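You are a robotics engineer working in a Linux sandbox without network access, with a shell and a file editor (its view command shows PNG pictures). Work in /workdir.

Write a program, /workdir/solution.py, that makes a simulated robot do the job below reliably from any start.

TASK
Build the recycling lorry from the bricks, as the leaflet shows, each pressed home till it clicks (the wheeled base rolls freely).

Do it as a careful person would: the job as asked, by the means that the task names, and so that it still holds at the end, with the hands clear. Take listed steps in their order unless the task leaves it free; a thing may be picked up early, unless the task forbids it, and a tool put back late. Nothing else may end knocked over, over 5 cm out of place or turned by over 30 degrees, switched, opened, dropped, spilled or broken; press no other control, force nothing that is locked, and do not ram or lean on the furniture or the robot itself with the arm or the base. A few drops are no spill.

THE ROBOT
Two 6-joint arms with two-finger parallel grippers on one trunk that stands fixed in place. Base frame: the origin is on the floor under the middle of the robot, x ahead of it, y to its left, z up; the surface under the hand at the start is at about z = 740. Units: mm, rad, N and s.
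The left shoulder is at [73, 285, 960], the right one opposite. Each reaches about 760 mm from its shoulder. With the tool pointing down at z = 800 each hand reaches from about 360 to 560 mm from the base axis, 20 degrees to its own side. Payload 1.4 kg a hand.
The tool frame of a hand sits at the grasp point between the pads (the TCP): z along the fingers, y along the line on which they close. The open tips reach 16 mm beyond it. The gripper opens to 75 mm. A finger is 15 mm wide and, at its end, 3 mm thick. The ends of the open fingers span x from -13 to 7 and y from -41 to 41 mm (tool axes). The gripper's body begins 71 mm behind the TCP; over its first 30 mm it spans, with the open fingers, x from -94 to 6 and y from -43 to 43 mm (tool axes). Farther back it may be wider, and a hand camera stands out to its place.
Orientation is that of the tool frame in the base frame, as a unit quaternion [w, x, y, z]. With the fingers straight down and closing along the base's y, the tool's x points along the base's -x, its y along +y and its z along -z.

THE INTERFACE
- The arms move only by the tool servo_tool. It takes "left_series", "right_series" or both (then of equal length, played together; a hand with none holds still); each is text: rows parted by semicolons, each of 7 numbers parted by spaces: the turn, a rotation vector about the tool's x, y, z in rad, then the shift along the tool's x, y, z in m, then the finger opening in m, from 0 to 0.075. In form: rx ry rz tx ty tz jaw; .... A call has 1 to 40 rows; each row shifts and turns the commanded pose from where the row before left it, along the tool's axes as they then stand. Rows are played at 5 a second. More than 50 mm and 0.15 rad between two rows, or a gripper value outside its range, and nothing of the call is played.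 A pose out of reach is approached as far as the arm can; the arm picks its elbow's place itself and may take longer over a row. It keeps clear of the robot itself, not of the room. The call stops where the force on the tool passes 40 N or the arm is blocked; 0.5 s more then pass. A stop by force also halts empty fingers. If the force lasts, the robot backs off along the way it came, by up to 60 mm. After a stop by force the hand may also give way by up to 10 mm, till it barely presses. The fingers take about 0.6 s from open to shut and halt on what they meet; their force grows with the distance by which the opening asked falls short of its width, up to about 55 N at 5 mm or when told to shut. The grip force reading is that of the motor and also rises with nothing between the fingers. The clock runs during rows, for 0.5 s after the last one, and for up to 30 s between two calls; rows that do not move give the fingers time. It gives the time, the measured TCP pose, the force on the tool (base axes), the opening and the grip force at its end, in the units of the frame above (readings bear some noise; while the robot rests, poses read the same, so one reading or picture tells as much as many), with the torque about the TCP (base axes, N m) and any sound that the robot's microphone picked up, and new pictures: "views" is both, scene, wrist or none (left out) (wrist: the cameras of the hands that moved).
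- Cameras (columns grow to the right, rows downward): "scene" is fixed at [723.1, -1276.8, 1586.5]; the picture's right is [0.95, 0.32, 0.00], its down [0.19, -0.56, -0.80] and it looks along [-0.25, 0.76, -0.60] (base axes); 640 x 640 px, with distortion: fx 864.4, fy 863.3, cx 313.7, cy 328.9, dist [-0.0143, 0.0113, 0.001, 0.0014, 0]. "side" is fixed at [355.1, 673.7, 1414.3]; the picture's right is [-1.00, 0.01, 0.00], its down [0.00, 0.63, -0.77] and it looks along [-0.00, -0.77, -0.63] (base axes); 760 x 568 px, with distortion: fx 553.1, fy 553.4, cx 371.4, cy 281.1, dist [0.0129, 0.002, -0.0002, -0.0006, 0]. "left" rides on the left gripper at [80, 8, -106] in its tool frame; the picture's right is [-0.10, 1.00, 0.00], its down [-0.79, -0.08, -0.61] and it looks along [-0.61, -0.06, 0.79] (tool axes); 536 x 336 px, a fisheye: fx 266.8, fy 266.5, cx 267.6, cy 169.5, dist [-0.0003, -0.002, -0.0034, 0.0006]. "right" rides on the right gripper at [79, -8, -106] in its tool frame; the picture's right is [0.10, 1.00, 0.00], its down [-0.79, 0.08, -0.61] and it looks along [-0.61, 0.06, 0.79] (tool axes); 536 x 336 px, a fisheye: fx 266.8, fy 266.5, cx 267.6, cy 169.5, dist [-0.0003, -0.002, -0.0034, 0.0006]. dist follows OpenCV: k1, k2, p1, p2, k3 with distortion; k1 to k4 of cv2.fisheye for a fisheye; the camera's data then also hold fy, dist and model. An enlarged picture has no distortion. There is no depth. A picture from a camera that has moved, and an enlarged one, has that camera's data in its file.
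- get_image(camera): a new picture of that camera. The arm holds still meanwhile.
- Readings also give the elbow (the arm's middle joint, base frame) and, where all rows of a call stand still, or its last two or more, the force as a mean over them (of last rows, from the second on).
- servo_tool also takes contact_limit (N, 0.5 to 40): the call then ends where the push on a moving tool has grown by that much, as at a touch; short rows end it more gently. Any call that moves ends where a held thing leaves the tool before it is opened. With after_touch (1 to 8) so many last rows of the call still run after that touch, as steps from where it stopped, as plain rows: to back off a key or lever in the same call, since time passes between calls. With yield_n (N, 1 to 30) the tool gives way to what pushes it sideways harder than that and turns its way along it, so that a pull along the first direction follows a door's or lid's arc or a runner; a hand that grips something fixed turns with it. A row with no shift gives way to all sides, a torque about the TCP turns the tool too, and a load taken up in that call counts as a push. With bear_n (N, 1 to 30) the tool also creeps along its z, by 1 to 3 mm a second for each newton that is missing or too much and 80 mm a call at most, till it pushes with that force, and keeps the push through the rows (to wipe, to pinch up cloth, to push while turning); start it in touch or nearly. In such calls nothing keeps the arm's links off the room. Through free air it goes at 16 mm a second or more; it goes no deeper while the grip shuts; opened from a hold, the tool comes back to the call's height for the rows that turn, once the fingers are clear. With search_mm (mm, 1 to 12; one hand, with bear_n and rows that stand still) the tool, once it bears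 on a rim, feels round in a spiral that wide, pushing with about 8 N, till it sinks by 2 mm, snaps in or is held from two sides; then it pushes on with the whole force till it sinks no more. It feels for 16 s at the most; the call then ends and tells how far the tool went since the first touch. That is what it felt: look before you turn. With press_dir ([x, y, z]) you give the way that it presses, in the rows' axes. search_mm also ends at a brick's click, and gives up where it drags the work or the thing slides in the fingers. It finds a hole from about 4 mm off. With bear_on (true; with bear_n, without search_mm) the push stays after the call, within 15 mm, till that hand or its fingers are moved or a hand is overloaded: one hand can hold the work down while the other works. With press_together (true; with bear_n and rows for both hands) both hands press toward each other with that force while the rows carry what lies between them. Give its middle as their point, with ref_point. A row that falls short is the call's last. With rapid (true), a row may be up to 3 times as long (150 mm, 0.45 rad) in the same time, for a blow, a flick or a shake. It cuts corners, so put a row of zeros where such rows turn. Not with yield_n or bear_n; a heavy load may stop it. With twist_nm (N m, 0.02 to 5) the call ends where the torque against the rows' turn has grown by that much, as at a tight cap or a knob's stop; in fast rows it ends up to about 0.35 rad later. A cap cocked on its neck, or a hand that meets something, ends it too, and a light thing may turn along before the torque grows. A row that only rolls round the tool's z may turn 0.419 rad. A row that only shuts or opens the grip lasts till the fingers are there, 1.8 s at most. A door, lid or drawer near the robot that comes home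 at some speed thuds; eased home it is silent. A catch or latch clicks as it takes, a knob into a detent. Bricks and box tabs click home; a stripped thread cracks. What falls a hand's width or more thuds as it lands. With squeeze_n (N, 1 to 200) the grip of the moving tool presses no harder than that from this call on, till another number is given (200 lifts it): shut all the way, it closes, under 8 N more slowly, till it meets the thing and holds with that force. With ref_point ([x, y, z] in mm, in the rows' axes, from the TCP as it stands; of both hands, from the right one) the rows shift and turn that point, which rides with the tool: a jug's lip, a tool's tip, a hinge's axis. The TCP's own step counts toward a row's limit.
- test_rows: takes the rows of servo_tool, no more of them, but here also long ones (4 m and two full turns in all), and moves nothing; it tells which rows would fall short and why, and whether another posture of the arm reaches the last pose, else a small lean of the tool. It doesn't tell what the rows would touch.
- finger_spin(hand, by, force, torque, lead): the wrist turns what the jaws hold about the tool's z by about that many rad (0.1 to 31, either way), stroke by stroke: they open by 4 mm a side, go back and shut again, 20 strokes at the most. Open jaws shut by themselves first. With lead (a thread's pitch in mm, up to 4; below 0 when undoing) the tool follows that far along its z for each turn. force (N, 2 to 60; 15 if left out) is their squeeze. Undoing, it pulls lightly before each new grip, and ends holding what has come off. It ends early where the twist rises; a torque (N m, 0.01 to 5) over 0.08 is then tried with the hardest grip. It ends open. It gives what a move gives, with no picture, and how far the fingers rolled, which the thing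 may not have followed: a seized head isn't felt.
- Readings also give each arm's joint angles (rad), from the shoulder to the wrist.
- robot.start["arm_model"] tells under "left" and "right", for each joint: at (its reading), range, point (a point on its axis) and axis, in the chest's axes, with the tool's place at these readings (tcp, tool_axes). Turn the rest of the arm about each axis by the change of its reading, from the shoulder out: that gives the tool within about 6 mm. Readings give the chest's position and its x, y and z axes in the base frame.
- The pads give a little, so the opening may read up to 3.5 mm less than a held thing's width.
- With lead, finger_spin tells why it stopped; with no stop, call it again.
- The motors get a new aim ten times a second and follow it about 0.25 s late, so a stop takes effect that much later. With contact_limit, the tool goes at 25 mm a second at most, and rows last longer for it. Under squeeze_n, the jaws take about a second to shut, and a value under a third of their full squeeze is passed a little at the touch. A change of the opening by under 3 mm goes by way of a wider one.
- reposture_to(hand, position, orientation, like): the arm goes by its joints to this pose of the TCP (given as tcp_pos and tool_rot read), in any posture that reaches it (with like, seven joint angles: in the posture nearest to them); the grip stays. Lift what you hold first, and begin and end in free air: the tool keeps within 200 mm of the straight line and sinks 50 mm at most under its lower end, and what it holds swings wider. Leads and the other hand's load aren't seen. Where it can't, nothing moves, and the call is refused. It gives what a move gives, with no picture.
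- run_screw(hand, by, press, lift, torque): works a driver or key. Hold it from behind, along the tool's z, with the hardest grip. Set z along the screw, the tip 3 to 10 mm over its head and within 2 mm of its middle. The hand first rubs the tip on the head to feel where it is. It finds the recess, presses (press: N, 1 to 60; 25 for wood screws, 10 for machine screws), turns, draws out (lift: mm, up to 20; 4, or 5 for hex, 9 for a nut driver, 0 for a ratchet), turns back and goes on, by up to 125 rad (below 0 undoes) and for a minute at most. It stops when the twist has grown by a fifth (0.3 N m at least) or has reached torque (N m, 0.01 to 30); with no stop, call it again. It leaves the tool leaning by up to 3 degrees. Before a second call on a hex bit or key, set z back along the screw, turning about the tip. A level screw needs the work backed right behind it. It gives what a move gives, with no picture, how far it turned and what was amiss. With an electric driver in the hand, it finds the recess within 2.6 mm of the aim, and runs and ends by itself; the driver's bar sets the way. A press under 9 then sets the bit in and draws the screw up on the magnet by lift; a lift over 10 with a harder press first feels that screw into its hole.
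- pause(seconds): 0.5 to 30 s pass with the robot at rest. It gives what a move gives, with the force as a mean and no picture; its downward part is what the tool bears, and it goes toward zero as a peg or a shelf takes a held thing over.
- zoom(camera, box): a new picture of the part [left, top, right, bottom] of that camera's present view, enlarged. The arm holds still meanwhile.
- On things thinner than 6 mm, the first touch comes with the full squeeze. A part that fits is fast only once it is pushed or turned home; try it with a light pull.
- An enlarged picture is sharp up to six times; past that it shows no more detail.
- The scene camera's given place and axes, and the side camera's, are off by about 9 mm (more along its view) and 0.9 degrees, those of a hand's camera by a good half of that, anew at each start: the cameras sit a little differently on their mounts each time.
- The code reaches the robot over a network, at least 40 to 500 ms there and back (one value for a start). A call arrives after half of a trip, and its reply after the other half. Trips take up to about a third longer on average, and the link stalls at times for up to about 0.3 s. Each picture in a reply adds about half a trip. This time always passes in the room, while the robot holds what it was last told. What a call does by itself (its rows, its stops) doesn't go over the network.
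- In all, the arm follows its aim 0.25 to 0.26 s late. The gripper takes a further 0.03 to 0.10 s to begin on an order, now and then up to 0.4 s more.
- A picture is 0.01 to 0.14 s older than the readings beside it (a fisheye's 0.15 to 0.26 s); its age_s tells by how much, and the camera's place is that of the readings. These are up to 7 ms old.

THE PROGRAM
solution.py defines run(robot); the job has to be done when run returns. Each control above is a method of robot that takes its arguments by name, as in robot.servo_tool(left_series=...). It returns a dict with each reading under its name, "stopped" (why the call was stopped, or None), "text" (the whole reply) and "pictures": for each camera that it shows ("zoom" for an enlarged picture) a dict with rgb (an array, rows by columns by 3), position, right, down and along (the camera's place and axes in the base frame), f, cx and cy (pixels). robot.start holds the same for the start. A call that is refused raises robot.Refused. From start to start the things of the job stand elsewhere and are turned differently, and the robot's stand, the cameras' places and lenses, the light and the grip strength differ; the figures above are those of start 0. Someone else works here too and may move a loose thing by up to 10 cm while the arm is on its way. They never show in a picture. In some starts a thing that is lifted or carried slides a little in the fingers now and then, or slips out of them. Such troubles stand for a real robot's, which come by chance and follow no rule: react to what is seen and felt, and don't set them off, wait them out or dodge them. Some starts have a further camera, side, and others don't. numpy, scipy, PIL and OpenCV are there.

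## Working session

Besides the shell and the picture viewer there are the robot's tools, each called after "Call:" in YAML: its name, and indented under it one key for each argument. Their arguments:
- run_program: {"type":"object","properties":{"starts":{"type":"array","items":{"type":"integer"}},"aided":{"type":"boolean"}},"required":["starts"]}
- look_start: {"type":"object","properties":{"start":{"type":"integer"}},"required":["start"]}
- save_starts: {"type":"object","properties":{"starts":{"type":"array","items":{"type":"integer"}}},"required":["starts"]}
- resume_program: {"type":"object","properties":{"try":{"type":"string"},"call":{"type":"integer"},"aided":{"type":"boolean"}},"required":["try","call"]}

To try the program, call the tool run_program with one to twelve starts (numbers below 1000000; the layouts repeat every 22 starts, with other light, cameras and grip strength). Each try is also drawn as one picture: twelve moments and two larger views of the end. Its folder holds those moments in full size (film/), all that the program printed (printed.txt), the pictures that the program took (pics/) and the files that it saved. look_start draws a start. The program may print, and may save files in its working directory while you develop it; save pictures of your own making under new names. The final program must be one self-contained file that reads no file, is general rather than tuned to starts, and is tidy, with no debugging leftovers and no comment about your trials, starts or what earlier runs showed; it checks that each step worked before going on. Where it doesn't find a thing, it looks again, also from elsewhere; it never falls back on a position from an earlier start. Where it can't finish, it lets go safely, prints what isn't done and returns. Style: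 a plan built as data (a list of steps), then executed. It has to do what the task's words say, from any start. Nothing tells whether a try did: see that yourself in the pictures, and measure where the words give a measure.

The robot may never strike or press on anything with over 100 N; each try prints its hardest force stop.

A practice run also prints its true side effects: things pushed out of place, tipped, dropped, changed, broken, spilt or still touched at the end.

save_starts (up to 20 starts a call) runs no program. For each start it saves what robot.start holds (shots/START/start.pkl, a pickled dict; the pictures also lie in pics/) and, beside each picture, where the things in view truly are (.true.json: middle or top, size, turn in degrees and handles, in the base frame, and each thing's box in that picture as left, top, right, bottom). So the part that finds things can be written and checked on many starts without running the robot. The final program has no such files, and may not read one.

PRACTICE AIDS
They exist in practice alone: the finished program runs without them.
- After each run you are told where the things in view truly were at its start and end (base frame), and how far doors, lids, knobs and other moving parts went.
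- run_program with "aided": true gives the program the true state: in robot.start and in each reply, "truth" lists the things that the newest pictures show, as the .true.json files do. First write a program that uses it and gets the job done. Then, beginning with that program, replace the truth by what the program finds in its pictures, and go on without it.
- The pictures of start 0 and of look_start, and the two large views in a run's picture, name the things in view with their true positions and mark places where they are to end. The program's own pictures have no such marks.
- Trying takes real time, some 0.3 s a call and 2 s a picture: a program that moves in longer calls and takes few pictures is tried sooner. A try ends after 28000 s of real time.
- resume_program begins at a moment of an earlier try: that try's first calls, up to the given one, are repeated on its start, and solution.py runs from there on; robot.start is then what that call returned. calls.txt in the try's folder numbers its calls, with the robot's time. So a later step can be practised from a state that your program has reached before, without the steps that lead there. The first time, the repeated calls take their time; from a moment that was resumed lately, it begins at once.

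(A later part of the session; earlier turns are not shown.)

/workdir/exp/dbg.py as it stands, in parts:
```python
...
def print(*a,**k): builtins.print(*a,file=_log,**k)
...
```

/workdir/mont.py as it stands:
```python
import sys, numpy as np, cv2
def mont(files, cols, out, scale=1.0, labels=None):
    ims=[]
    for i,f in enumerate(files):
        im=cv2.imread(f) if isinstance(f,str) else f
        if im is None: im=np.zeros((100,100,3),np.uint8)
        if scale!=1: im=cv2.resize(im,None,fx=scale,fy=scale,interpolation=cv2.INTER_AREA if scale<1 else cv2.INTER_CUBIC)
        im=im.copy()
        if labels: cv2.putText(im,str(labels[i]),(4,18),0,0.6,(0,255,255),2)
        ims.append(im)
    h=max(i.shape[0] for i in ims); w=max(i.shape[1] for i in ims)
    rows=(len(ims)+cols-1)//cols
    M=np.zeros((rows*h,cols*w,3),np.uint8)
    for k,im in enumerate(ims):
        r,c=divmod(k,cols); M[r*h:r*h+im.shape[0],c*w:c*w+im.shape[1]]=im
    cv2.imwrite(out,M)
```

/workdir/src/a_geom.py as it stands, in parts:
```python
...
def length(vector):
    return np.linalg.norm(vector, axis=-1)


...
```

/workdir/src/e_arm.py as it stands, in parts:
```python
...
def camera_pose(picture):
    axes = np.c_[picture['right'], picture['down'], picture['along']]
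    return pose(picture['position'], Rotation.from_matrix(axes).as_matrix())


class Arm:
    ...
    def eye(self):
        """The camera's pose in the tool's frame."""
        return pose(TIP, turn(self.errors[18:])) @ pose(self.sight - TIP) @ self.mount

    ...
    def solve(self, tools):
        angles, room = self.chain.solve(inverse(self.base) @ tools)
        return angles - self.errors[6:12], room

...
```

View /workdir/v/a.png

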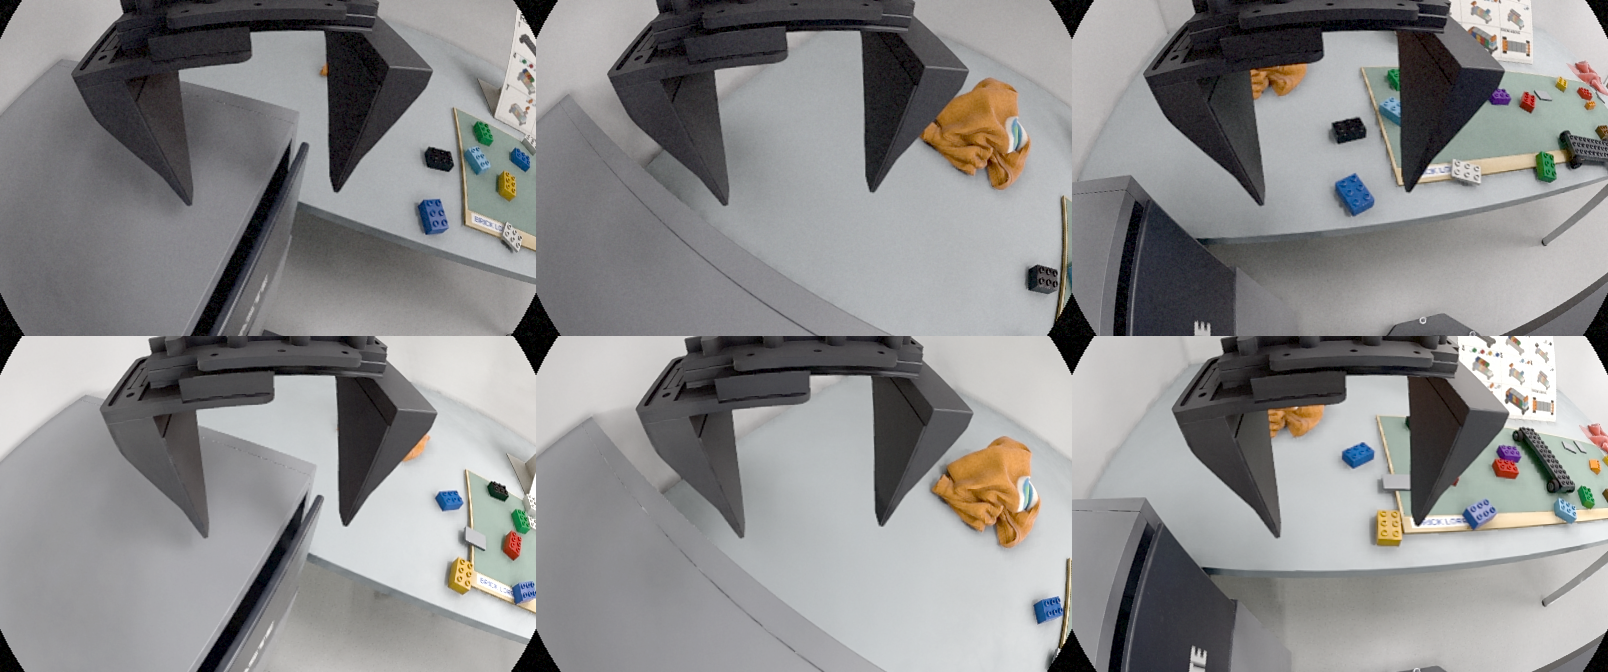

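```bash
cd /workdir && cat > t7.py <<'E'
from dev import *
def ray(i,x,y):
    p=P[i]; u=np.array([535-x,335-y]); d=(u-[p['cx'],p['cy']])/p['f']; t=length(d); return p['position'],camera_pose(p)[:3,:3]@np.r_[np.sin(t)*d/t,np.cos(t)]
def tri(*a):
    R=[ray(*k) for k in a]; A=sum(np.eye(3)-np.outer(d,d) for o,d in R); b=sum((np.eye(3)-np.outer(d,d))@o for o,d in R); return np.linalg.solve(A,b)
def onz(i,x,y,z): o,d=ray(i,x,y); return o+d*(z-o[2])/d[2]
for r,a,b in (('018_start1',(299,112),(59,177)),('018_start25',(316,130),(74,163))):
    st,out=pickle.load(open(f'runs/{r}/survey.pkl','rb')); P=[o['pic'] for o in out if 'pic' in o]
    c=tri((0,*a),(6,*b)); print(c,'table front',onz(6,300,235,740))
E
python3 t7.py
```

```text
[317.26 478.83 901.25] table front [320.94 254.43 740.  ]
[325.   461.5  898.61] table front [322.67 252.55 740.  ]
```

```bash
cd /workdir && ls -la src exp && wc -l src/*.py && cat build.sh
```

```text
exp:
total 64
drwxr-xr-x  2 agent agent 4096 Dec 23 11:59 .
drwxr-xr-x 11 agent agent 4096 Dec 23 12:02 ..
-rw-r--r--  1 agent agent 2214 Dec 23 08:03 common.py
-rw-r--r--  1 agent agent 1516 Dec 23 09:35 dbg.py
-rw-r--r--  1 agent agent 2920 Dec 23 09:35 e10.py
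-rw-r--r--  1 agent agent 2348 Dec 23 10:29 e11.py
-rw-r--r--  1 agent agent 1136 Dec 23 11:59 e12.py
-rw-r--r--  1 agent agent 1224 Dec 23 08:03 e3.py
-rw-r--r--  1 agent agent  663 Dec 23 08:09 e4.py
-rw-r--r--  1 agent agent 2001 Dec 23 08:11 e5.py
-rw-r--r--  1 agent agent 3667 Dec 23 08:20 e6.py
-rw-r--r--  1 agent agent 3977 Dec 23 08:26 e7.py
-rw-r--r--  1 agent agent 2301 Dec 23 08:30 e8.py
-rw-r--r--  1 agent agent 5066 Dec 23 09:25 e9.py
-rw-r--r--  1 agent agent 2351 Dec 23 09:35 head.py

src:
total 48
drwxr-xr-x  2 agent agent  4096 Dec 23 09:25 .
drwxr-xr-x 11 agent agent  4096 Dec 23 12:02 ..
-rw-r--r--  1 agent agent  1683 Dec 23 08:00 a_geom.py
-rw-r--r--  1 agent agent  4923 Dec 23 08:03 b_shapes.py
-rw-r--r--  1 agent agent  8349 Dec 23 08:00 c_view.py
-rw-r--r--  1 agent agent  3323 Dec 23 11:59 d_chain.py
-rw-r--r--  1 agent agent 11128 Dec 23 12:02 e_arm.py
   76 src/a_geom.py
  105 src/b_shapes.py
  150 src/c_view.py
   59 src/d_chain.py
  229 src/e_arm.py
  619 total
#!/bin/bash
cd /workdir
if [ -n "$1" ]; then cat src/[a-y]_*.py "$@" > solution.py; else cat src/*.py > solution.py; fi
python3 -m py_compile solution.py && wc -l solution.py
```

```bash
cd /workdir && cat src/a_geom.py src/b_shapes.py src/c_view.py
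```

```text
"""Builds the recycling lorry of the leaflet from loose bricks."""
import itertools
import re

import cv2
import numpy as np
from scipy.spatial.transform import Rotation


# ------------------------------------------------------------------ geometry (mm, rad)

X, Y, Z = np.eye(3)
DEG = np.pi / 180


def turn(vector):
    return cv2.Rodrigues(np.asarray(vector, float))[0]


def turn_of(matrix):
    return Rotation.from_matrix(matrix).as_rotvec()


def pose(place=(0, 0, 0), axes=None):
    frame = np.eye(4)
    frame[:3, 3] = place
    if axes is not None:
        frame[:3, :3] = axes
    return frame


def flat(x, y, z, yaw=0.0):
    return pose((x, y, z), turn(Z * yaw))


def inverse(frame):
    return pose(-frame[:3, :3].T @ frame[:3, 3], frame[:3, :3].T)


def apply(frame, points):
    return np.asarray(points, float) @ frame[:3, :3].T + frame[:3, 3]


def shifted(frame, offset):
    return pose(frame[:3, 3] + offset, frame[:3, :3])


def nudged(frame, step):
    """The frame after a shift (step[:3]) and a turn (step[3:]) along its own axes."""
    return frame @ pose(step[:3], turn(step[3:]))


def difference(start, end):
    """The step for nudged() that leads from one frame to another."""
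    relative = inverse(start) @ end
    return np.r_[relative[:3, 3], turn_of(relative[:3, :3])]


def yaw_of(frame):
    return np.arctan2(frame[1, 0], frame[0, 0])


def tilt_of(frame):
    return np.arccos(np.clip(frame[2, 2], -1, 1))


def wrap(angle, period=2 * np.pi):
    return (angle + period / 2) % period - period / 2


def length(vector):
    return np.linalg.norm(vector, axis=-1)


def unit(vector):
    return vector / (length(vector)[..., None] + 1e-12)


# ------------------------------------------------------------------ shapes of the parts

PITCH, PLAY, BEVEL = 16.0, 0.25, 0.15
BRICK, PLATE = 19.2, 6.4
STUD_HEIGHT, STUD_OUTER, STUD_INNER = 4.15, 4.6, 2.92
BASE_DECK, BASE_BELLY = 32.0, 21.7


class Body:
    """Convex solids and hollow studs, with points along their edges."""

    def __init__(self, edges, solids, studs):
        self.edges = edges  # a row holds a point, its tangent and the normals of two faces
        self.solids = solids  # each an array of planes: n . x + d <= 0 inside
        self.studs = studs  # the middle of each stud's foot

    def moved(self, frame):
        axes, place = frame[:3, :3], frame[:3, 3]
        edges = self.edges @ axes.T
        edges[:, 0] += place
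        solids = [np.c_[s[:, :3] @ axes.T, s[:, 3] - s[:, :3] @ axes.T @ place]
                  for s in self.solids]
        return Body(edges, solids, apply(frame, self.studs))

    def __add__(self, other):
        return Body(np.concatenate([self.edges, other.edges]), self.solids + other.solids,
                    np.concatenate([self.studs, other.studs]))

    def hides(self, points, eye, margin=-0.25):
        """Which points the solids, grown by the margin, hide from the eye."""
        hidden = np.zeros(len(points), bool)
        for planes in self.solids:
            here = points @ planes[:, :3].T + planes[:, 3] - margin
            rise = (eye - points) @ planes[:, :3].T
            cut = -here / np.where(np.abs(rise) < 1e-9, 1e-9, rise)
            enter = np.where(rise <= -1e-9, cut, 0).max(axis=1)
            leave = np.where(rise > -1e-9, cut, 1).min(axis=1)
            hidden |= enter < leave
        return hidden

    def visible(self, eye):
        """The edge points that an eye at this place sees."""
        sight = eye - self.edges[:, 0]
        facing = np.einsum('nij,nj->ni', self.edges[:, 2:], unit(sight)).max(axis=1) > 0.05
        edges, sight = self.edges[facing], sight[facing]
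        points = edges[:, 0]
        hidden = self.hides(points, eye)
        if len(self.studs):
            climb = self.studs[:, 2] + STUD_HEIGHT - points[:, 2:]
            near = (climb > 0.5) & (climb < 30)
            for drop in (0.0, STUD_HEIGHT / 2):
                share = np.maximum(climb - drop, 0) / np.maximum(sight[:, 2:], 1e-3)
                dx = points[:, :1] + share * sight[:, :1] - self.studs[:, 0]
                dy = points[:, 1:2] + share * sight[:, 1:2] - self.studs[:, 1]
                hidden |= (near & (dx * dx + dy * dy < (STUD_OUTER + 0.3) ** 2)).any(axis=1)
        return edges[~hidden]


def prism(profile, width, studs=(), spacing=1.6):
    """A profile in x and z (anticlockwise), drawn out along y, with studs on top."""
    corners = np.array([(x, 0, z) for x, z in profile], float)
    sides = np.roll(corners, -1, axis=0) - corners
    normals = np.cross(Y, unit(sides))
    edges = []

    def line(start, end, first, second):
        count = max(2, int(length(end - start) / spacing))
        for share in (np.arange(count) + 0.5) / count:
            edges.append([start + share * (end - start), unit(end - start), first, second])

    half = Y * width / 2
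    for k, corner in enumerate(corners):
        line(corner - half, corner + half, normals[k - 1], normals[k])
        for sign in (-1, 1):
            line(corner + sign * half, corner + sides[k] + sign * half, normals[k], sign * Y)
    studs = np.array([(x, y, corners[:, 2].max()) for x, y in studs]).reshape(-1, 3)
    for stud, angle in itertools.product(studs, np.arange(12) * np.pi / 6):
        for radius, phase in ((STUD_OUTER, 0), (STUD_INNER, np.pi / 12)):
            out = np.array([np.cos(angle + phase), np.sin(angle + phase), 0])
            edges.append([stud + radius * out + Z * STUD_HEIGHT, np.cross(Z, out), Z, Z])
    planes = np.c_[normals, -(normals * corners).sum(axis=1)]
    planes = np.r_[planes, [[0, 1, 0, -width / 2], [0, -1, 0, -width / 2]]]
    return Body(np.array(edges), [planes], studs)


def block(rows, height, bottom=0.0, studded=True):
    """A part three studs wide; its origin is under its middle, its y runs across the lorry."""
    half = rows * PITCH / 2 - PLAY
    studs = [((r - (rows - 1) / 2) * PITCH, c * PITCH) for r in range(rows) for c in (-1, 0, 1)]
    low, high = bottom + BEVEL, height - BEVEL
    return prism([(-half, low), (half, low), (half, high), (-half, high)],
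                 3 * PITCH - 2 * PLAY, studs if studded else ())


def slope():
    half, high = PITCH - PLAY, BRICK - BEVEL
    return prism([(-half, BEVEL), (half, BEVEL), (half, high), (0.6, high), (-half, 6.6)],
                 3 * PITCH - 2 * PLAY, [(PITCH / 2, c * PITCH) for c in (-1, 0, 1)])


SHAPES = {'brick': block(2, BRICK), 'plate': block(2, PLATE), 'bar': block(1, BRICK),
          'tile': block(2, PLATE, studded=False), 'slope': slope(),
          'base': block(12, BASE_DECK, BASE_BELLY)}


# ------------------------------------------------------------------ fitting a shape to a picture

class View:
    """An enlarged picture of a hand camera. All poses here are in the camera's frame."""

    def __init__(self, picture):
        self.rgb = np.ascontiguousarray(picture['rgb'])
        self.focal = float(picture['f'])
        self.centre = np.array([picture['cx'], picture['cy']], float) - 0.5
        self.size = np.array(self.rgb.shape[1::-1])
        self.tones = np.sqrt(self.rgb.astype(np.float32) + 16) * 20
        self.screens = []  # bodies that may stand before what is looked at
        self._fields = {}

    def project(self, points):
        return self.centre + self.focal * points[..., :2] / np.maximum(points[..., 2:], 1.0)

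    def rays(self, pixels):
        pixels = np.asarray(pixels, float)
        return np.concatenate([(pixels - self.centre) / self.focal,
                               np.ones(pixels.shape[:-1] + (1,))], axis=-1)

    def field(self, blur):
        """Per pixel: the edge's direction as a doubled angle, and its strength over the grain."""
        if blur not in self._fields:
            smooth = cv2.GaussianBlur(self.tones, (0, 0), blur)
            gx, gy = (cv2.Scharr(smooth, cv2.CV_32F, k, 1 - k) for k in (1, 0))
            xx, yy, xy = ((a * b) @ np.ones(3, np.float32) for a, b in ((gx, gx), (gy, gy), (gx, gy)))
            grain = np.percentile((xx + yy)[::4, ::4], 35) + 300 / blur ** 2
            self._fields[blur] = np.dstack([xx - yy, 2 * xy, xx + yy]) / np.float32(grain)
        return self._fields[blur]

    def outline(self, body, frame):
        """The body's visible edge points, their pixels and the edges' normals in the picture."""
        edges = body.visible(inverse(frame)[:3, 3])
        points = apply(frame, edges[:, 0])
        pixels = self.project(points)
        keep = ((pixels > 4) & (pixels < self.size - 5)).all(axis=1) & (points[:, 2] > 20)
        for screen, margin in self.screens:
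            keep &= ~screen.hides(points, np.zeros(3), margin)
        edges = edges[keep]
        return (edges, *self.trace(edges, frame))

    def trace(self, edges, frame):
        pixels = self.project(apply(frame, edges[:, 0]))
        along = unit(self.project(apply(frame, edges[:, 0] + 0.1 * edges[:, 1])) - pixels)
        return pixels, along[:, ::-1] * [1, -1]

    def across(self, pixels, normals, offsets, blur):
        """Edge strength along each normal, counting only edges that run the model's way."""
        spots = (pixels[:, None] + offsets[:, None] * normals[:, None]).astype(np.float32)
        found = cv2.remap(self.field(blur), spots, None, cv2.INTER_LINEAR)
        doubled = np.c_[normals[:, 0] ** 2 - normals[:, 1] ** 2, 2 * normals.prod(axis=1)]
        agreement = (found[..., :2] * doubled[:, None]).sum(axis=2) / (found[..., 2] + 1e-6)
        return np.sqrt(found[..., 2]) * np.clip(agreement, 0, 1) ** 2

    def matches(self, pixels, normals, reach, blur):
        """For each point the offset to the best edge near it, and how clear that edge is."""
        step = max(0.7, blur * 0.7)
        offsets = np.arange(-np.ceil(2 * reach / step) - 1, np.ceil(2 * reach / step) + 2) * step
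        strength = self.across(pixels, normals, offsets, blur)
        left, middle, right = strength[:, :-2], strength[:, 1:-1], strength[:, 2:]
        clear = np.where((middle > left) & (middle >= right), middle ** 2 / (middle ** 2 + 16), 0)
        best = (clear * np.sqrt(middle) * np.exp(-0.5 * (offsets[1:-1] / reach) ** 2)).argmax(axis=1)
        rows = np.arange(len(best))
        left, middle, right = left[rows, best], middle[rows, best], right[rows, best]
        fine = np.clip((right - left) / (2 * (2 * middle - left - right) + 1e-6), -0.5, 0.5)
        return offsets[best + 1] + fine * step, clear[rows, best]

    def fit(self, body, frame, reach=2.0, prior=None):
        """Moves the body till its edges lie on the picture's; reach is the first error in mm.

        A prior is a pose with the spread of its six steps. Returns the pose and its score."""
        scale = self.focal / frame[2, 3]
        finest = max(1.2, 0.22 * scale)
        reach = max(reach * scale, finest)
        stages = np.geomspace(reach, finest, 2 + int(2.2 * np.log(reach / finest)))
        for reach in (*stages, finest):
            edges, pixels, normals = self.outline(body, frame)
            if len(edges) < 20:
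                return frame, 0.0
            offsets, clear = self.matches(pixels, normals, reach, 1.0 if reach < 6 else 2.0)
            targets = pixels + offsets[:, None] * normals
            for _ in range(3):
                points = apply(frame, edges[:, 0])
                misses = ((targets - self.project(points)) * normals).sum(axis=1)
                pull = np.c_[normals, -(normals * points[:, :2]).sum(axis=1) / points[:, 2]]
                pull = (pull * self.focal / points[:, 2:]) @ frame[:3, :3]
                slopes = np.c_[pull, np.cross(edges[:, 0], pull)]
                weights = clear / (1 + (2 * misses / reach) ** 2) ** 2 / reach ** 2
                normal = (slopes.T * weights) @ slopes + np.diag([0.05] * 3 + [30.0] * 3)
                push = (slopes.T * weights) @ misses
                if prior is not None:
                    stiffness = 1 / np.square(prior[1])
                    normal += np.diag(stiffness)
                    push += stiffness * difference(frame, prior[0])
                frame = nudged(frame, np.linalg.solve(normal, push))
        return frame, self.score(body, frame)

    def support(self, body, frame):
        """The visible edge points, and for each how well the picture bears it out (0 to 1)."""
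        edges, pixels, normals = self.outline(body, frame)
        if len(edges) < 20:
            return edges, np.zeros(len(edges))
        reach = max(1.2, 0.22 * self.focal / frame[2, 3])
        offsets, clear = self.matches(pixels, normals, reach, 1.0)
        return edges, clear * np.exp(-0.5 * (offsets / reach) ** 2)

    def score(self, body, frame):
        borne = self.support(body, frame)[1]
        return float(borne.sum() / max(len(borne), 40))

    def slide(self, body, frame, radius, keep=3):
        """The best places for the body within a radius (mm), shifted square to the line of sight."""
        scale = self.focal / frame[2, 3]
        _, pixels, normals = self.outline(body, frame)
        if len(pixels) < 20:
            return []
        shrink = int(np.clip(round(scale * 0.7), 1, 6))
        key = ('coarse', shrink)
        if key not in self._fields:
            field = self.field(1.0 if shrink < 3 else 2.0)
            field = field[..., :2] / (field[..., 2:] + 25)
            self._fields[key] = cv2.GaussianBlur(field, (0, 0), 0.6 * shrink)[::shrink, ::shrink]
        span = int(radius * scale / shrink) + 1
        cells = np.round(pixels / shrink).astype(int)
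        low = cells.min(axis=0)
        pattern = np.zeros((*(cells.max(axis=0) - low + 1)[::-1], 2), np.float32)
        doubled = np.c_[normals[:, 0] ** 2 - normals[:, 1] ** 2, 2 * normals.prod(axis=1)]
        np.add.at(pattern, tuple((cells - low).T[::-1]), doubled / len(cells))
        padded = cv2.copyMakeBorder(self._fields[key], span, span + 1, span, span + 1, 0)
        window = padded[low[1]:low[1] + pattern.shape[0] + 2 * span,
                        low[0]:low[0] + pattern.shape[1] + 2 * span]
        scores = cv2.matchTemplate(window, pattern, cv2.TM_CCORR)
        rows, columns = np.nonzero(scores == cv2.dilate(scores, np.ones((5, 5))))
        places = []
        for k in np.argsort(-scores[rows, columns])[:keep]:
            offset = (np.array([columns[k], rows[k], span]) - span) * shrink / scale
            places.append((scores[rows[k], columns[k]], shifted(frame, offset)))
        return places

    def find(self, body, guesses, radius, reach=2.0, spread=None, tries=4):
        """The best fit of the body near any of the guessed poses, and its score."""
        places = [place for guess in guesses for place in self.slide(body, guess, radius)]
        places.sort(key=lambda place: -place[0])
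        fits = [self.fit(body, frame, reach, None if spread is None else (frame, spread))
                for _, frame in places[:tries]]
        return max(fits, key=lambda fit: fit[1], default=(guesses[0], 0.0))
```

```bash
cd /workdir && cat src/d_chain.py src/e_arm.py
```

```text
# ------------------------------------------------------------------ an arm's joints

JOINTS = [0, 1, 3, 4, 5, 6]  # the entries of the readings that belong to real joints


class Chain:
    """The kinematics of one arm: a swivel, three joints in one upright plane, and a wrist."""

    def __init__(self, model, chest):
        self.rest = np.array(model['at'])[JOINTS]
        self.limits = np.array(model['range'])[JOINTS]
        points = np.array(model['point'])[JOINTS] + chest
        swivel, pitch, _, _, side, roll = unit(np.array(model['axis'])[JOINTS])
        side = unit(side - pitch * (side @ pitch))
        roll = unit(roll - side * (roll @ side))
        points[4:] = points[5] + roll * ((points[4] - points[5]) @ roll)
        self.foot, self.outward = points[0], np.cross(pitch, Z)
        self.points = points - np.outer((points - self.foot) @ pitch, pitch)
        self.axes = np.array([swivel, pitch, pitch, pitch, side, roll])
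        axes = Rotation.from_matrix(np.array(model['tool_axes']).T).as_matrix()
        self.tool = pose(np.array(model['tcp']) + chest, axes)

    def links(self, angles):
        """The tool's pose, and a point and the direction of each joint's axis."""
        frame, points, axes = np.eye(4), [], []
        for change, point, axis in zip(angles - self.rest, self.points, self.axes):
            points.append(apply(frame, point))
            axes.append(frame[:3, :3] @ axis)
            spin = turn(axis * change)
            frame = frame @ pose(point - spin @ point, spin)
        return frame @ self.tool, np.array(points), np.array(axes)

    def jacobian(self, angles, place):
        """How a place that rides with the tool shifts and turns with each joint."""
        _, points, axes = self.links(angles)
        return np.r_[np.cross(axes, place - points).T, axes.T]

    def solve(self, tools):
        """The joint angles nearest to one pose or many, and the room (rad) left to a limit."""
        moves = np.reshape(tools, (-1, 4, 4)) @ inverse(self.tool)
        wrist = moves[:, :3, :3] @ self.points[5] + moves[:, :3, 3] - self.foot
        swivel = np.angle((wrist[:, 0] + 1j * wrist[:, 1]) / complex(*self.outward[:2]))
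        spin = Rotation.from_rotvec(np.outer(-swivel, Z)) * Rotation.from_matrix(moves[:, :3, :3])
        pitch, side, roll = spin.as_davenport(self.axes[3:], 'intrinsic').T
        joints = (self.points - self.foot) @ (self.outward + 1j * Z)
        upper, fore, drop = np.diff(joints[1:5])
        span = length(wrist[:, :2]) + 1j * wrist[:, 2] - drop * np.exp(-1j * pitch) - joints[1]
        cosine = (abs(span) ** 2 - abs(upper) ** 2 - abs(fore) ** 2) / (2 * abs(upper * fore))
        bend = np.arccos(np.clip(cosine, -1, 1))
        elbow = np.maximum(bend, 0.2) + np.angle(fore / upper)
        shoulder = np.angle((upper + fore * np.exp(-1j * elbow)) / span)
        angles = self.rest + np.c_[swivel * self.axes[0, 2], shoulder, elbow,
                                   pitch - shoulder - elbow, side, roll]
        angles = wrap(angles - self.limits.mean(axis=1)) + self.limits.mean(axis=1)
        room = np.minimum(angles - self.limits[:, 0], self.limits[:, 1] - angles).min(axis=1)
        room = np.minimum(room, 0.5 * (bend - 0.2))
        return (angles, room) if np.ndim(tools) == 3 else (angles[0], room[0])


# ------------------------------------------------------------------ an arm, its hand and its camera

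STIFFNESS = np.array([80, 80, 80, 10, 10, 10]) * 1e3  # N mm per rad of each joint
DEAD_BAND = np.array([11, 18, -18, 14, 10, 12]) / 1e3  # rad in which friction holds each joint
TIP = np.array([3.0, 0.0, 16.0])  # the point between the fingertips, in the tool's frame
WIDE = 75.0
DOWN = np.diag([-1.0, 1.0, -1.0])


class Trouble(Exception):
    """A step did not work out."""


def hand_pose(tip, yaw=0.0, lean=0.0, roll=0.0):
    """The tool with its fingertips at a place, heading along yaw and leaning out that way."""
    axes = turn(Z * yaw) @ turn(X * roll) @ turn(-Y * lean) @ DOWN
    return pose(np.asarray(tip) - axes @ TIP, axes)


def hand_points(opening):
    """Points on the fingers, the gripper's body and the camera, in the tool's frame."""
    points = []
    for z, thickness in ((16, 3), (7, 4.5), (-2, 6), (-12, 8), (-25, 11), (-38, 14)):
        for x in np.linspace(z - 17, 6.5, 2 + (16 - z) // 16):
            points += [(x, side * (opening / 2 + out), z) for side in (-1, 1) for out in (0, thickness)]
    points += itertools.product((-94, -60, -27, 6), (-43, -15, 15, 43), (-52,))
    points += itertools.product((-94, 6), (-60, 60), (-100,))
    points += itertools.product((73, 87, 101), (-22, 0, 22), (-107, -135))
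    return np.array(points, float)


def finger_screens(opening):
    """The fingers and the gripper's body as solids in the tool's frame, to mask them in pictures."""
    solids = [[(1, 0, 0, -6.5), (0, 0, 1, -16), (-1, 0, 1, -17), (0, 0, -1, -75),
               (0, -side, 0, opening / 2), (0, side, 0.22, -opening / 2 - 6.5)] for side in (-1, 1)]
    solids.append([(1, 0, 0, -8), (0, 0, 1, 66), (0, 1, 0, -65), (0, -1, 0, -65),
                   (-1, 0, 0, -95), (0, 0, -1, -100)])
    solids = [planes / length(planes[:, :3])[:, None] for planes in np.array(solids, float)]
    return Body(np.zeros((0, 4, 3)), solids, np.zeros((0, 3)))


def camera_pose(picture):
    axes = np.c_[picture['right'], picture['down'], picture['along']]
    return pose(picture['position'], Rotation.from_matrix(axes).as_matrix())


class Arm:
    """Moves one arm in true poses; `errors` tells how they differ from its readings."""

    def __init__(self, robot, side):
        self.robot, self.side = robot, side
        self.chain = Chain(robot.start['arm_model'][side], np.array(robot.start['chest position']))
        self.sign = np.sign(self.chain.foot[1])
        self.errors = np.zeros(21)  # the mount's shift and turn, joint offsets, play, camera's turn
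        self.sight = np.zeros(3)  # how far the camera sits from its given place
        self.jaw = WIDE
        self.command = self._reading(robot.start)
        self._take(robot.start)
        self.lens = robot.start['pictures'][side]
        self.mount = inverse(self.command) @ camera_pose(self.lens)

    def _reading(self, reply):
        w, x, y, z = reply[self.side + '_tool_rot']
        return pose(reply[self.side + '_tcp_pos'], Rotation.from_quat([x, y, z, w]).as_matrix())

    def _take(self, reply):
        self.reading = self._reading(reply)
        self.angles, self.aim = self.chain.solve(np.array([self.reading, self.command]))[0]
        self.strain = np.tanh((self.aim - self.angles) / 0.003)
        self.opening = reply[self.side + '_opening']
        self.force = np.array(reply[self.side + '_contact_force'])

    # ---- true poses and joint readings

    @property
    def base(self):
        foot = pose(self.chain.foot)
        return nudged(foot, self.errors[:6]) @ inverse(foot)

    @property
    def eye(self):
        """The camera's pose in the tool's frame."""
        return pose(TIP, turn(self.errors[18:])) @ pose(self.sight - TIP) @ self.mount

    @property
    def tool(self):
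        return self.tool_at(self.angles, self.strain)

    @property
    def camera(self):
        return self.tool @ self.eye

    def tool_at(self, angles, strain=0.0):
        return self.base @ self.chain.links(angles + self.errors[6:12] + self.errors[12:18] * strain)[0]

    def solve(self, tools):
        angles, room = self.chain.solve(inverse(self.base) @ tools)
        return angles - self.errors[6:12], room

    def heading(self, place):
        """The direction from the shoulder to a place."""
        return np.arctan2(*(place - self.chain.foot)[1::-1])

    # ---- moving

    def _rows(self, aims, command):
        """The rows that lead through the joint aims, and the commanded pose after each."""
        rows, commands = [], []
        for angles in aims:
            goal = self.chain.links(np.clip(angles, *(self.chain.limits + [0.01, -0.01]).T))[0]
            step = difference(command, goal)
            for left in range(int(max(length(step[:3]) / 48, length(step[3:]) / 0.145)) + 1, 0, -1):
                step = difference(command, goal) / left
                step = np.r_[step[:3].round(1), step[3:].round(4)]
                command = nudged(command, step)
                rows.append(' '.join(f'{v:.4f}' for v in (*step[3:], *step[:3] / 1e3, self.jaw / 1e3)))
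                commands.append(command)
        return rows, commands

    def play(self, aims, jaw=None, **options):
        """Plays joint aims, one a row, and tells whether a click was heard."""
        self.jaw = self.jaw if jaw is None else float(np.clip(jaw, 0, WIDE))
        rows, commands = self._rows(aims, self.command)
        clicked = False
        for first in range(0, len(rows), 40):
            series = {self.side + '_series': ';'.join(rows[first:first + 40])}
            reply = self.robot.servo_tool(**series, **options)
            clicked |= 'click' in reply['text']
            halted = reply['stopped'] or ('out of reach' in reply['text'] and 'out of reach')
            self.command = self._reading(reply) if halted else commands[:first + 40][-1]
            self._take(reply)
            if halted:
                raise Trouble(f'the {self.side} arm stopped: {halted}')
        return clicked

    def allows(self, aims):
        """Whether the robot can take these joint aims without meeting itself."""
        command, rows = self.command, []
        for angles in aims:
            goal = self.chain.links(angles)[0]
            step, command = difference(command, goal), goal
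            rows.append(' '.join(f'{v:.5f}' for v in (*step[3:], *step[:3] / 1e3, self.jaw / 1e3)))
        return 'fall short' not in self.robot.test_rows(**{self.side + '_series': ';'.join(rows)})['text']

    def line(self, start, end, pace=25.0):
        """Joint aims along the straight way between two poses."""
        step = difference(start, end)
        count = int(max(length(step[:3]) / pace, length(step[3:]) / 0.13)) + 1
        return list(self.solve(np.array([nudged(start, step * (k + 1) / count) for k in range(count)]))[0])

    def swing(self, start, end):
        """Poses along the way between two poses on which all joints turn evenly."""
        first, last = self.solve(np.array([start, end]))[0]
        count = int(max(np.abs(last - first) / [0.09, 0.11, 0.11, 0.13, 0.13, 0.13])) + 1
        return [self.tool_at(first + (last - first) * k / count) for k in range(count + 1)]

    def easing(self, tool, drop=0.0, count=14):
        """Joint aims that sink onto a pose while they swing about it less and less.

        The swings keep the joints slipping, so that their friction leaves no offset."""
        fade = 1 - np.arange(count + 1) / count
        path = self.solve(np.array([shifted(tool, Z * drop * share ** 2) for share in fade]))[0]
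        return list(path + np.outer(1.4 * fade * (-1) ** np.arange(count + 1), DEAD_BAND))

    def trim(self):
        """After easing in free air: takes up what lies between the command and the readings."""
        self.command = nudged(self.command, 0.6 * difference(self.command, self.reading))
        self.aim = self.chain.solve(self.command)[0]

    def pushing(self, angles, force, place):
        """The aim at which the arm, held at these angles, puts this force on that place."""
        jacobian = self.chain.jacobian(angles + self.errors[6:12], apply(inverse(self.base), place))
        return angles + jacobian[:3].T @ force / STIFFNESS

    # ---- looking

    def pixel(self, points):
        """Where points in the camera's frame lie in its whole fisheye picture."""
        off_axis = np.arctan2(length(points[..., :2]), points[..., 2])[..., None]
        off_axis = off_axis * np.polyval([*self.lens['dist'][::-1], 1], off_axis ** 2)
        focal = [self.lens['f'], self.lens['fy']]
        return off_axis * unit(points[..., :2]) * focal + [self.lens['cx'], self.lens['cy']]

    def look(self, place, radius):
        """An enlarged picture of a ball about a true place."""
        point = apply(inverse(self.camera), place)
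        size = np.array(self.lens['rgb'].shape[1::-1])
        half = round(min(self.lens['f'] * np.arctan2(radius, length(point)), size[1] / 2))
        middle = np.clip(self.pixel(point), half, size - half).round()
        box = [int(v) for v in (*(middle - half), *(middle + half))]
        picture = self.robot.zoom(camera=self.side, box=box)['pictures']['zoom']
        view = View(picture)
        view.arm, view.strain = self, self.strain
        view.angles = self.chain.solve(camera_pose(picture) @ inverse(self.mount))[0]
        view.screens.append((finger_screens(self.opening).moved(inverse(self.eye)), 1.5))
        return view

    def camera_of(self, view):
        return self.tool_at(view.angles, view.strain) @ self.eye

    def look_at_tips(self):
        return self.look(apply(self.tool, TIP), 55)

    def fit_tips(self, views):
        """Sets the camera's place from the open fingertips, which are dark in every view."""
        greys = [cv2.GaussianBlur(view.rgb.max(axis=2).astype(np.float32), (0, 0), 1) for view in views]
        grey = np.max([grey / np.percentile(grey, 70) for grey in greys], axis=0)
        _, labels, stats, _ = cv2.connectedComponentsWithStats((grey < 0.55).astype(np.uint8))
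        dark = np.argwhere((labels > 0) & (stats[labels, cv2.CC_STAT_AREA] > 3000))[:, ::-1]
        view, tool, rays = views[0], inverse(self.eye), []
        for side in (-1, 1):
            tip = np.array([6.0, side * (self.opening / 2 + 1.2), 16.0])
            expected = view.project(apply(tool, tip))
            onward = unit(expected - view.project(apply(tool, tip - [6, 0, 8])))
            pixels = dark[length(dark - expected) < 110]
            if not len(pixels):
                return False
            ahead = pixels @ onward
            end = pixels[ahead > ahead.max() - 5].mean(axis=0)
            rays.append(view.rays(end + onward * (ahead.max() - end @ onward)))
        span = tool[:3, 1] * (self.opening + 2.4)
        ends = np.linalg.lstsq(np.c_[-rays[0], rays[1]], span, rcond=None)[0][:, None] * rays
        sight = self.sight + [6, 0, 16] - apply(self.eye, ends.mean(axis=0))
        if length(ends[1] - ends[0] - span) > 2.0 or length(sight) > 20:
            return False
        self.sight = sight
        return True
```

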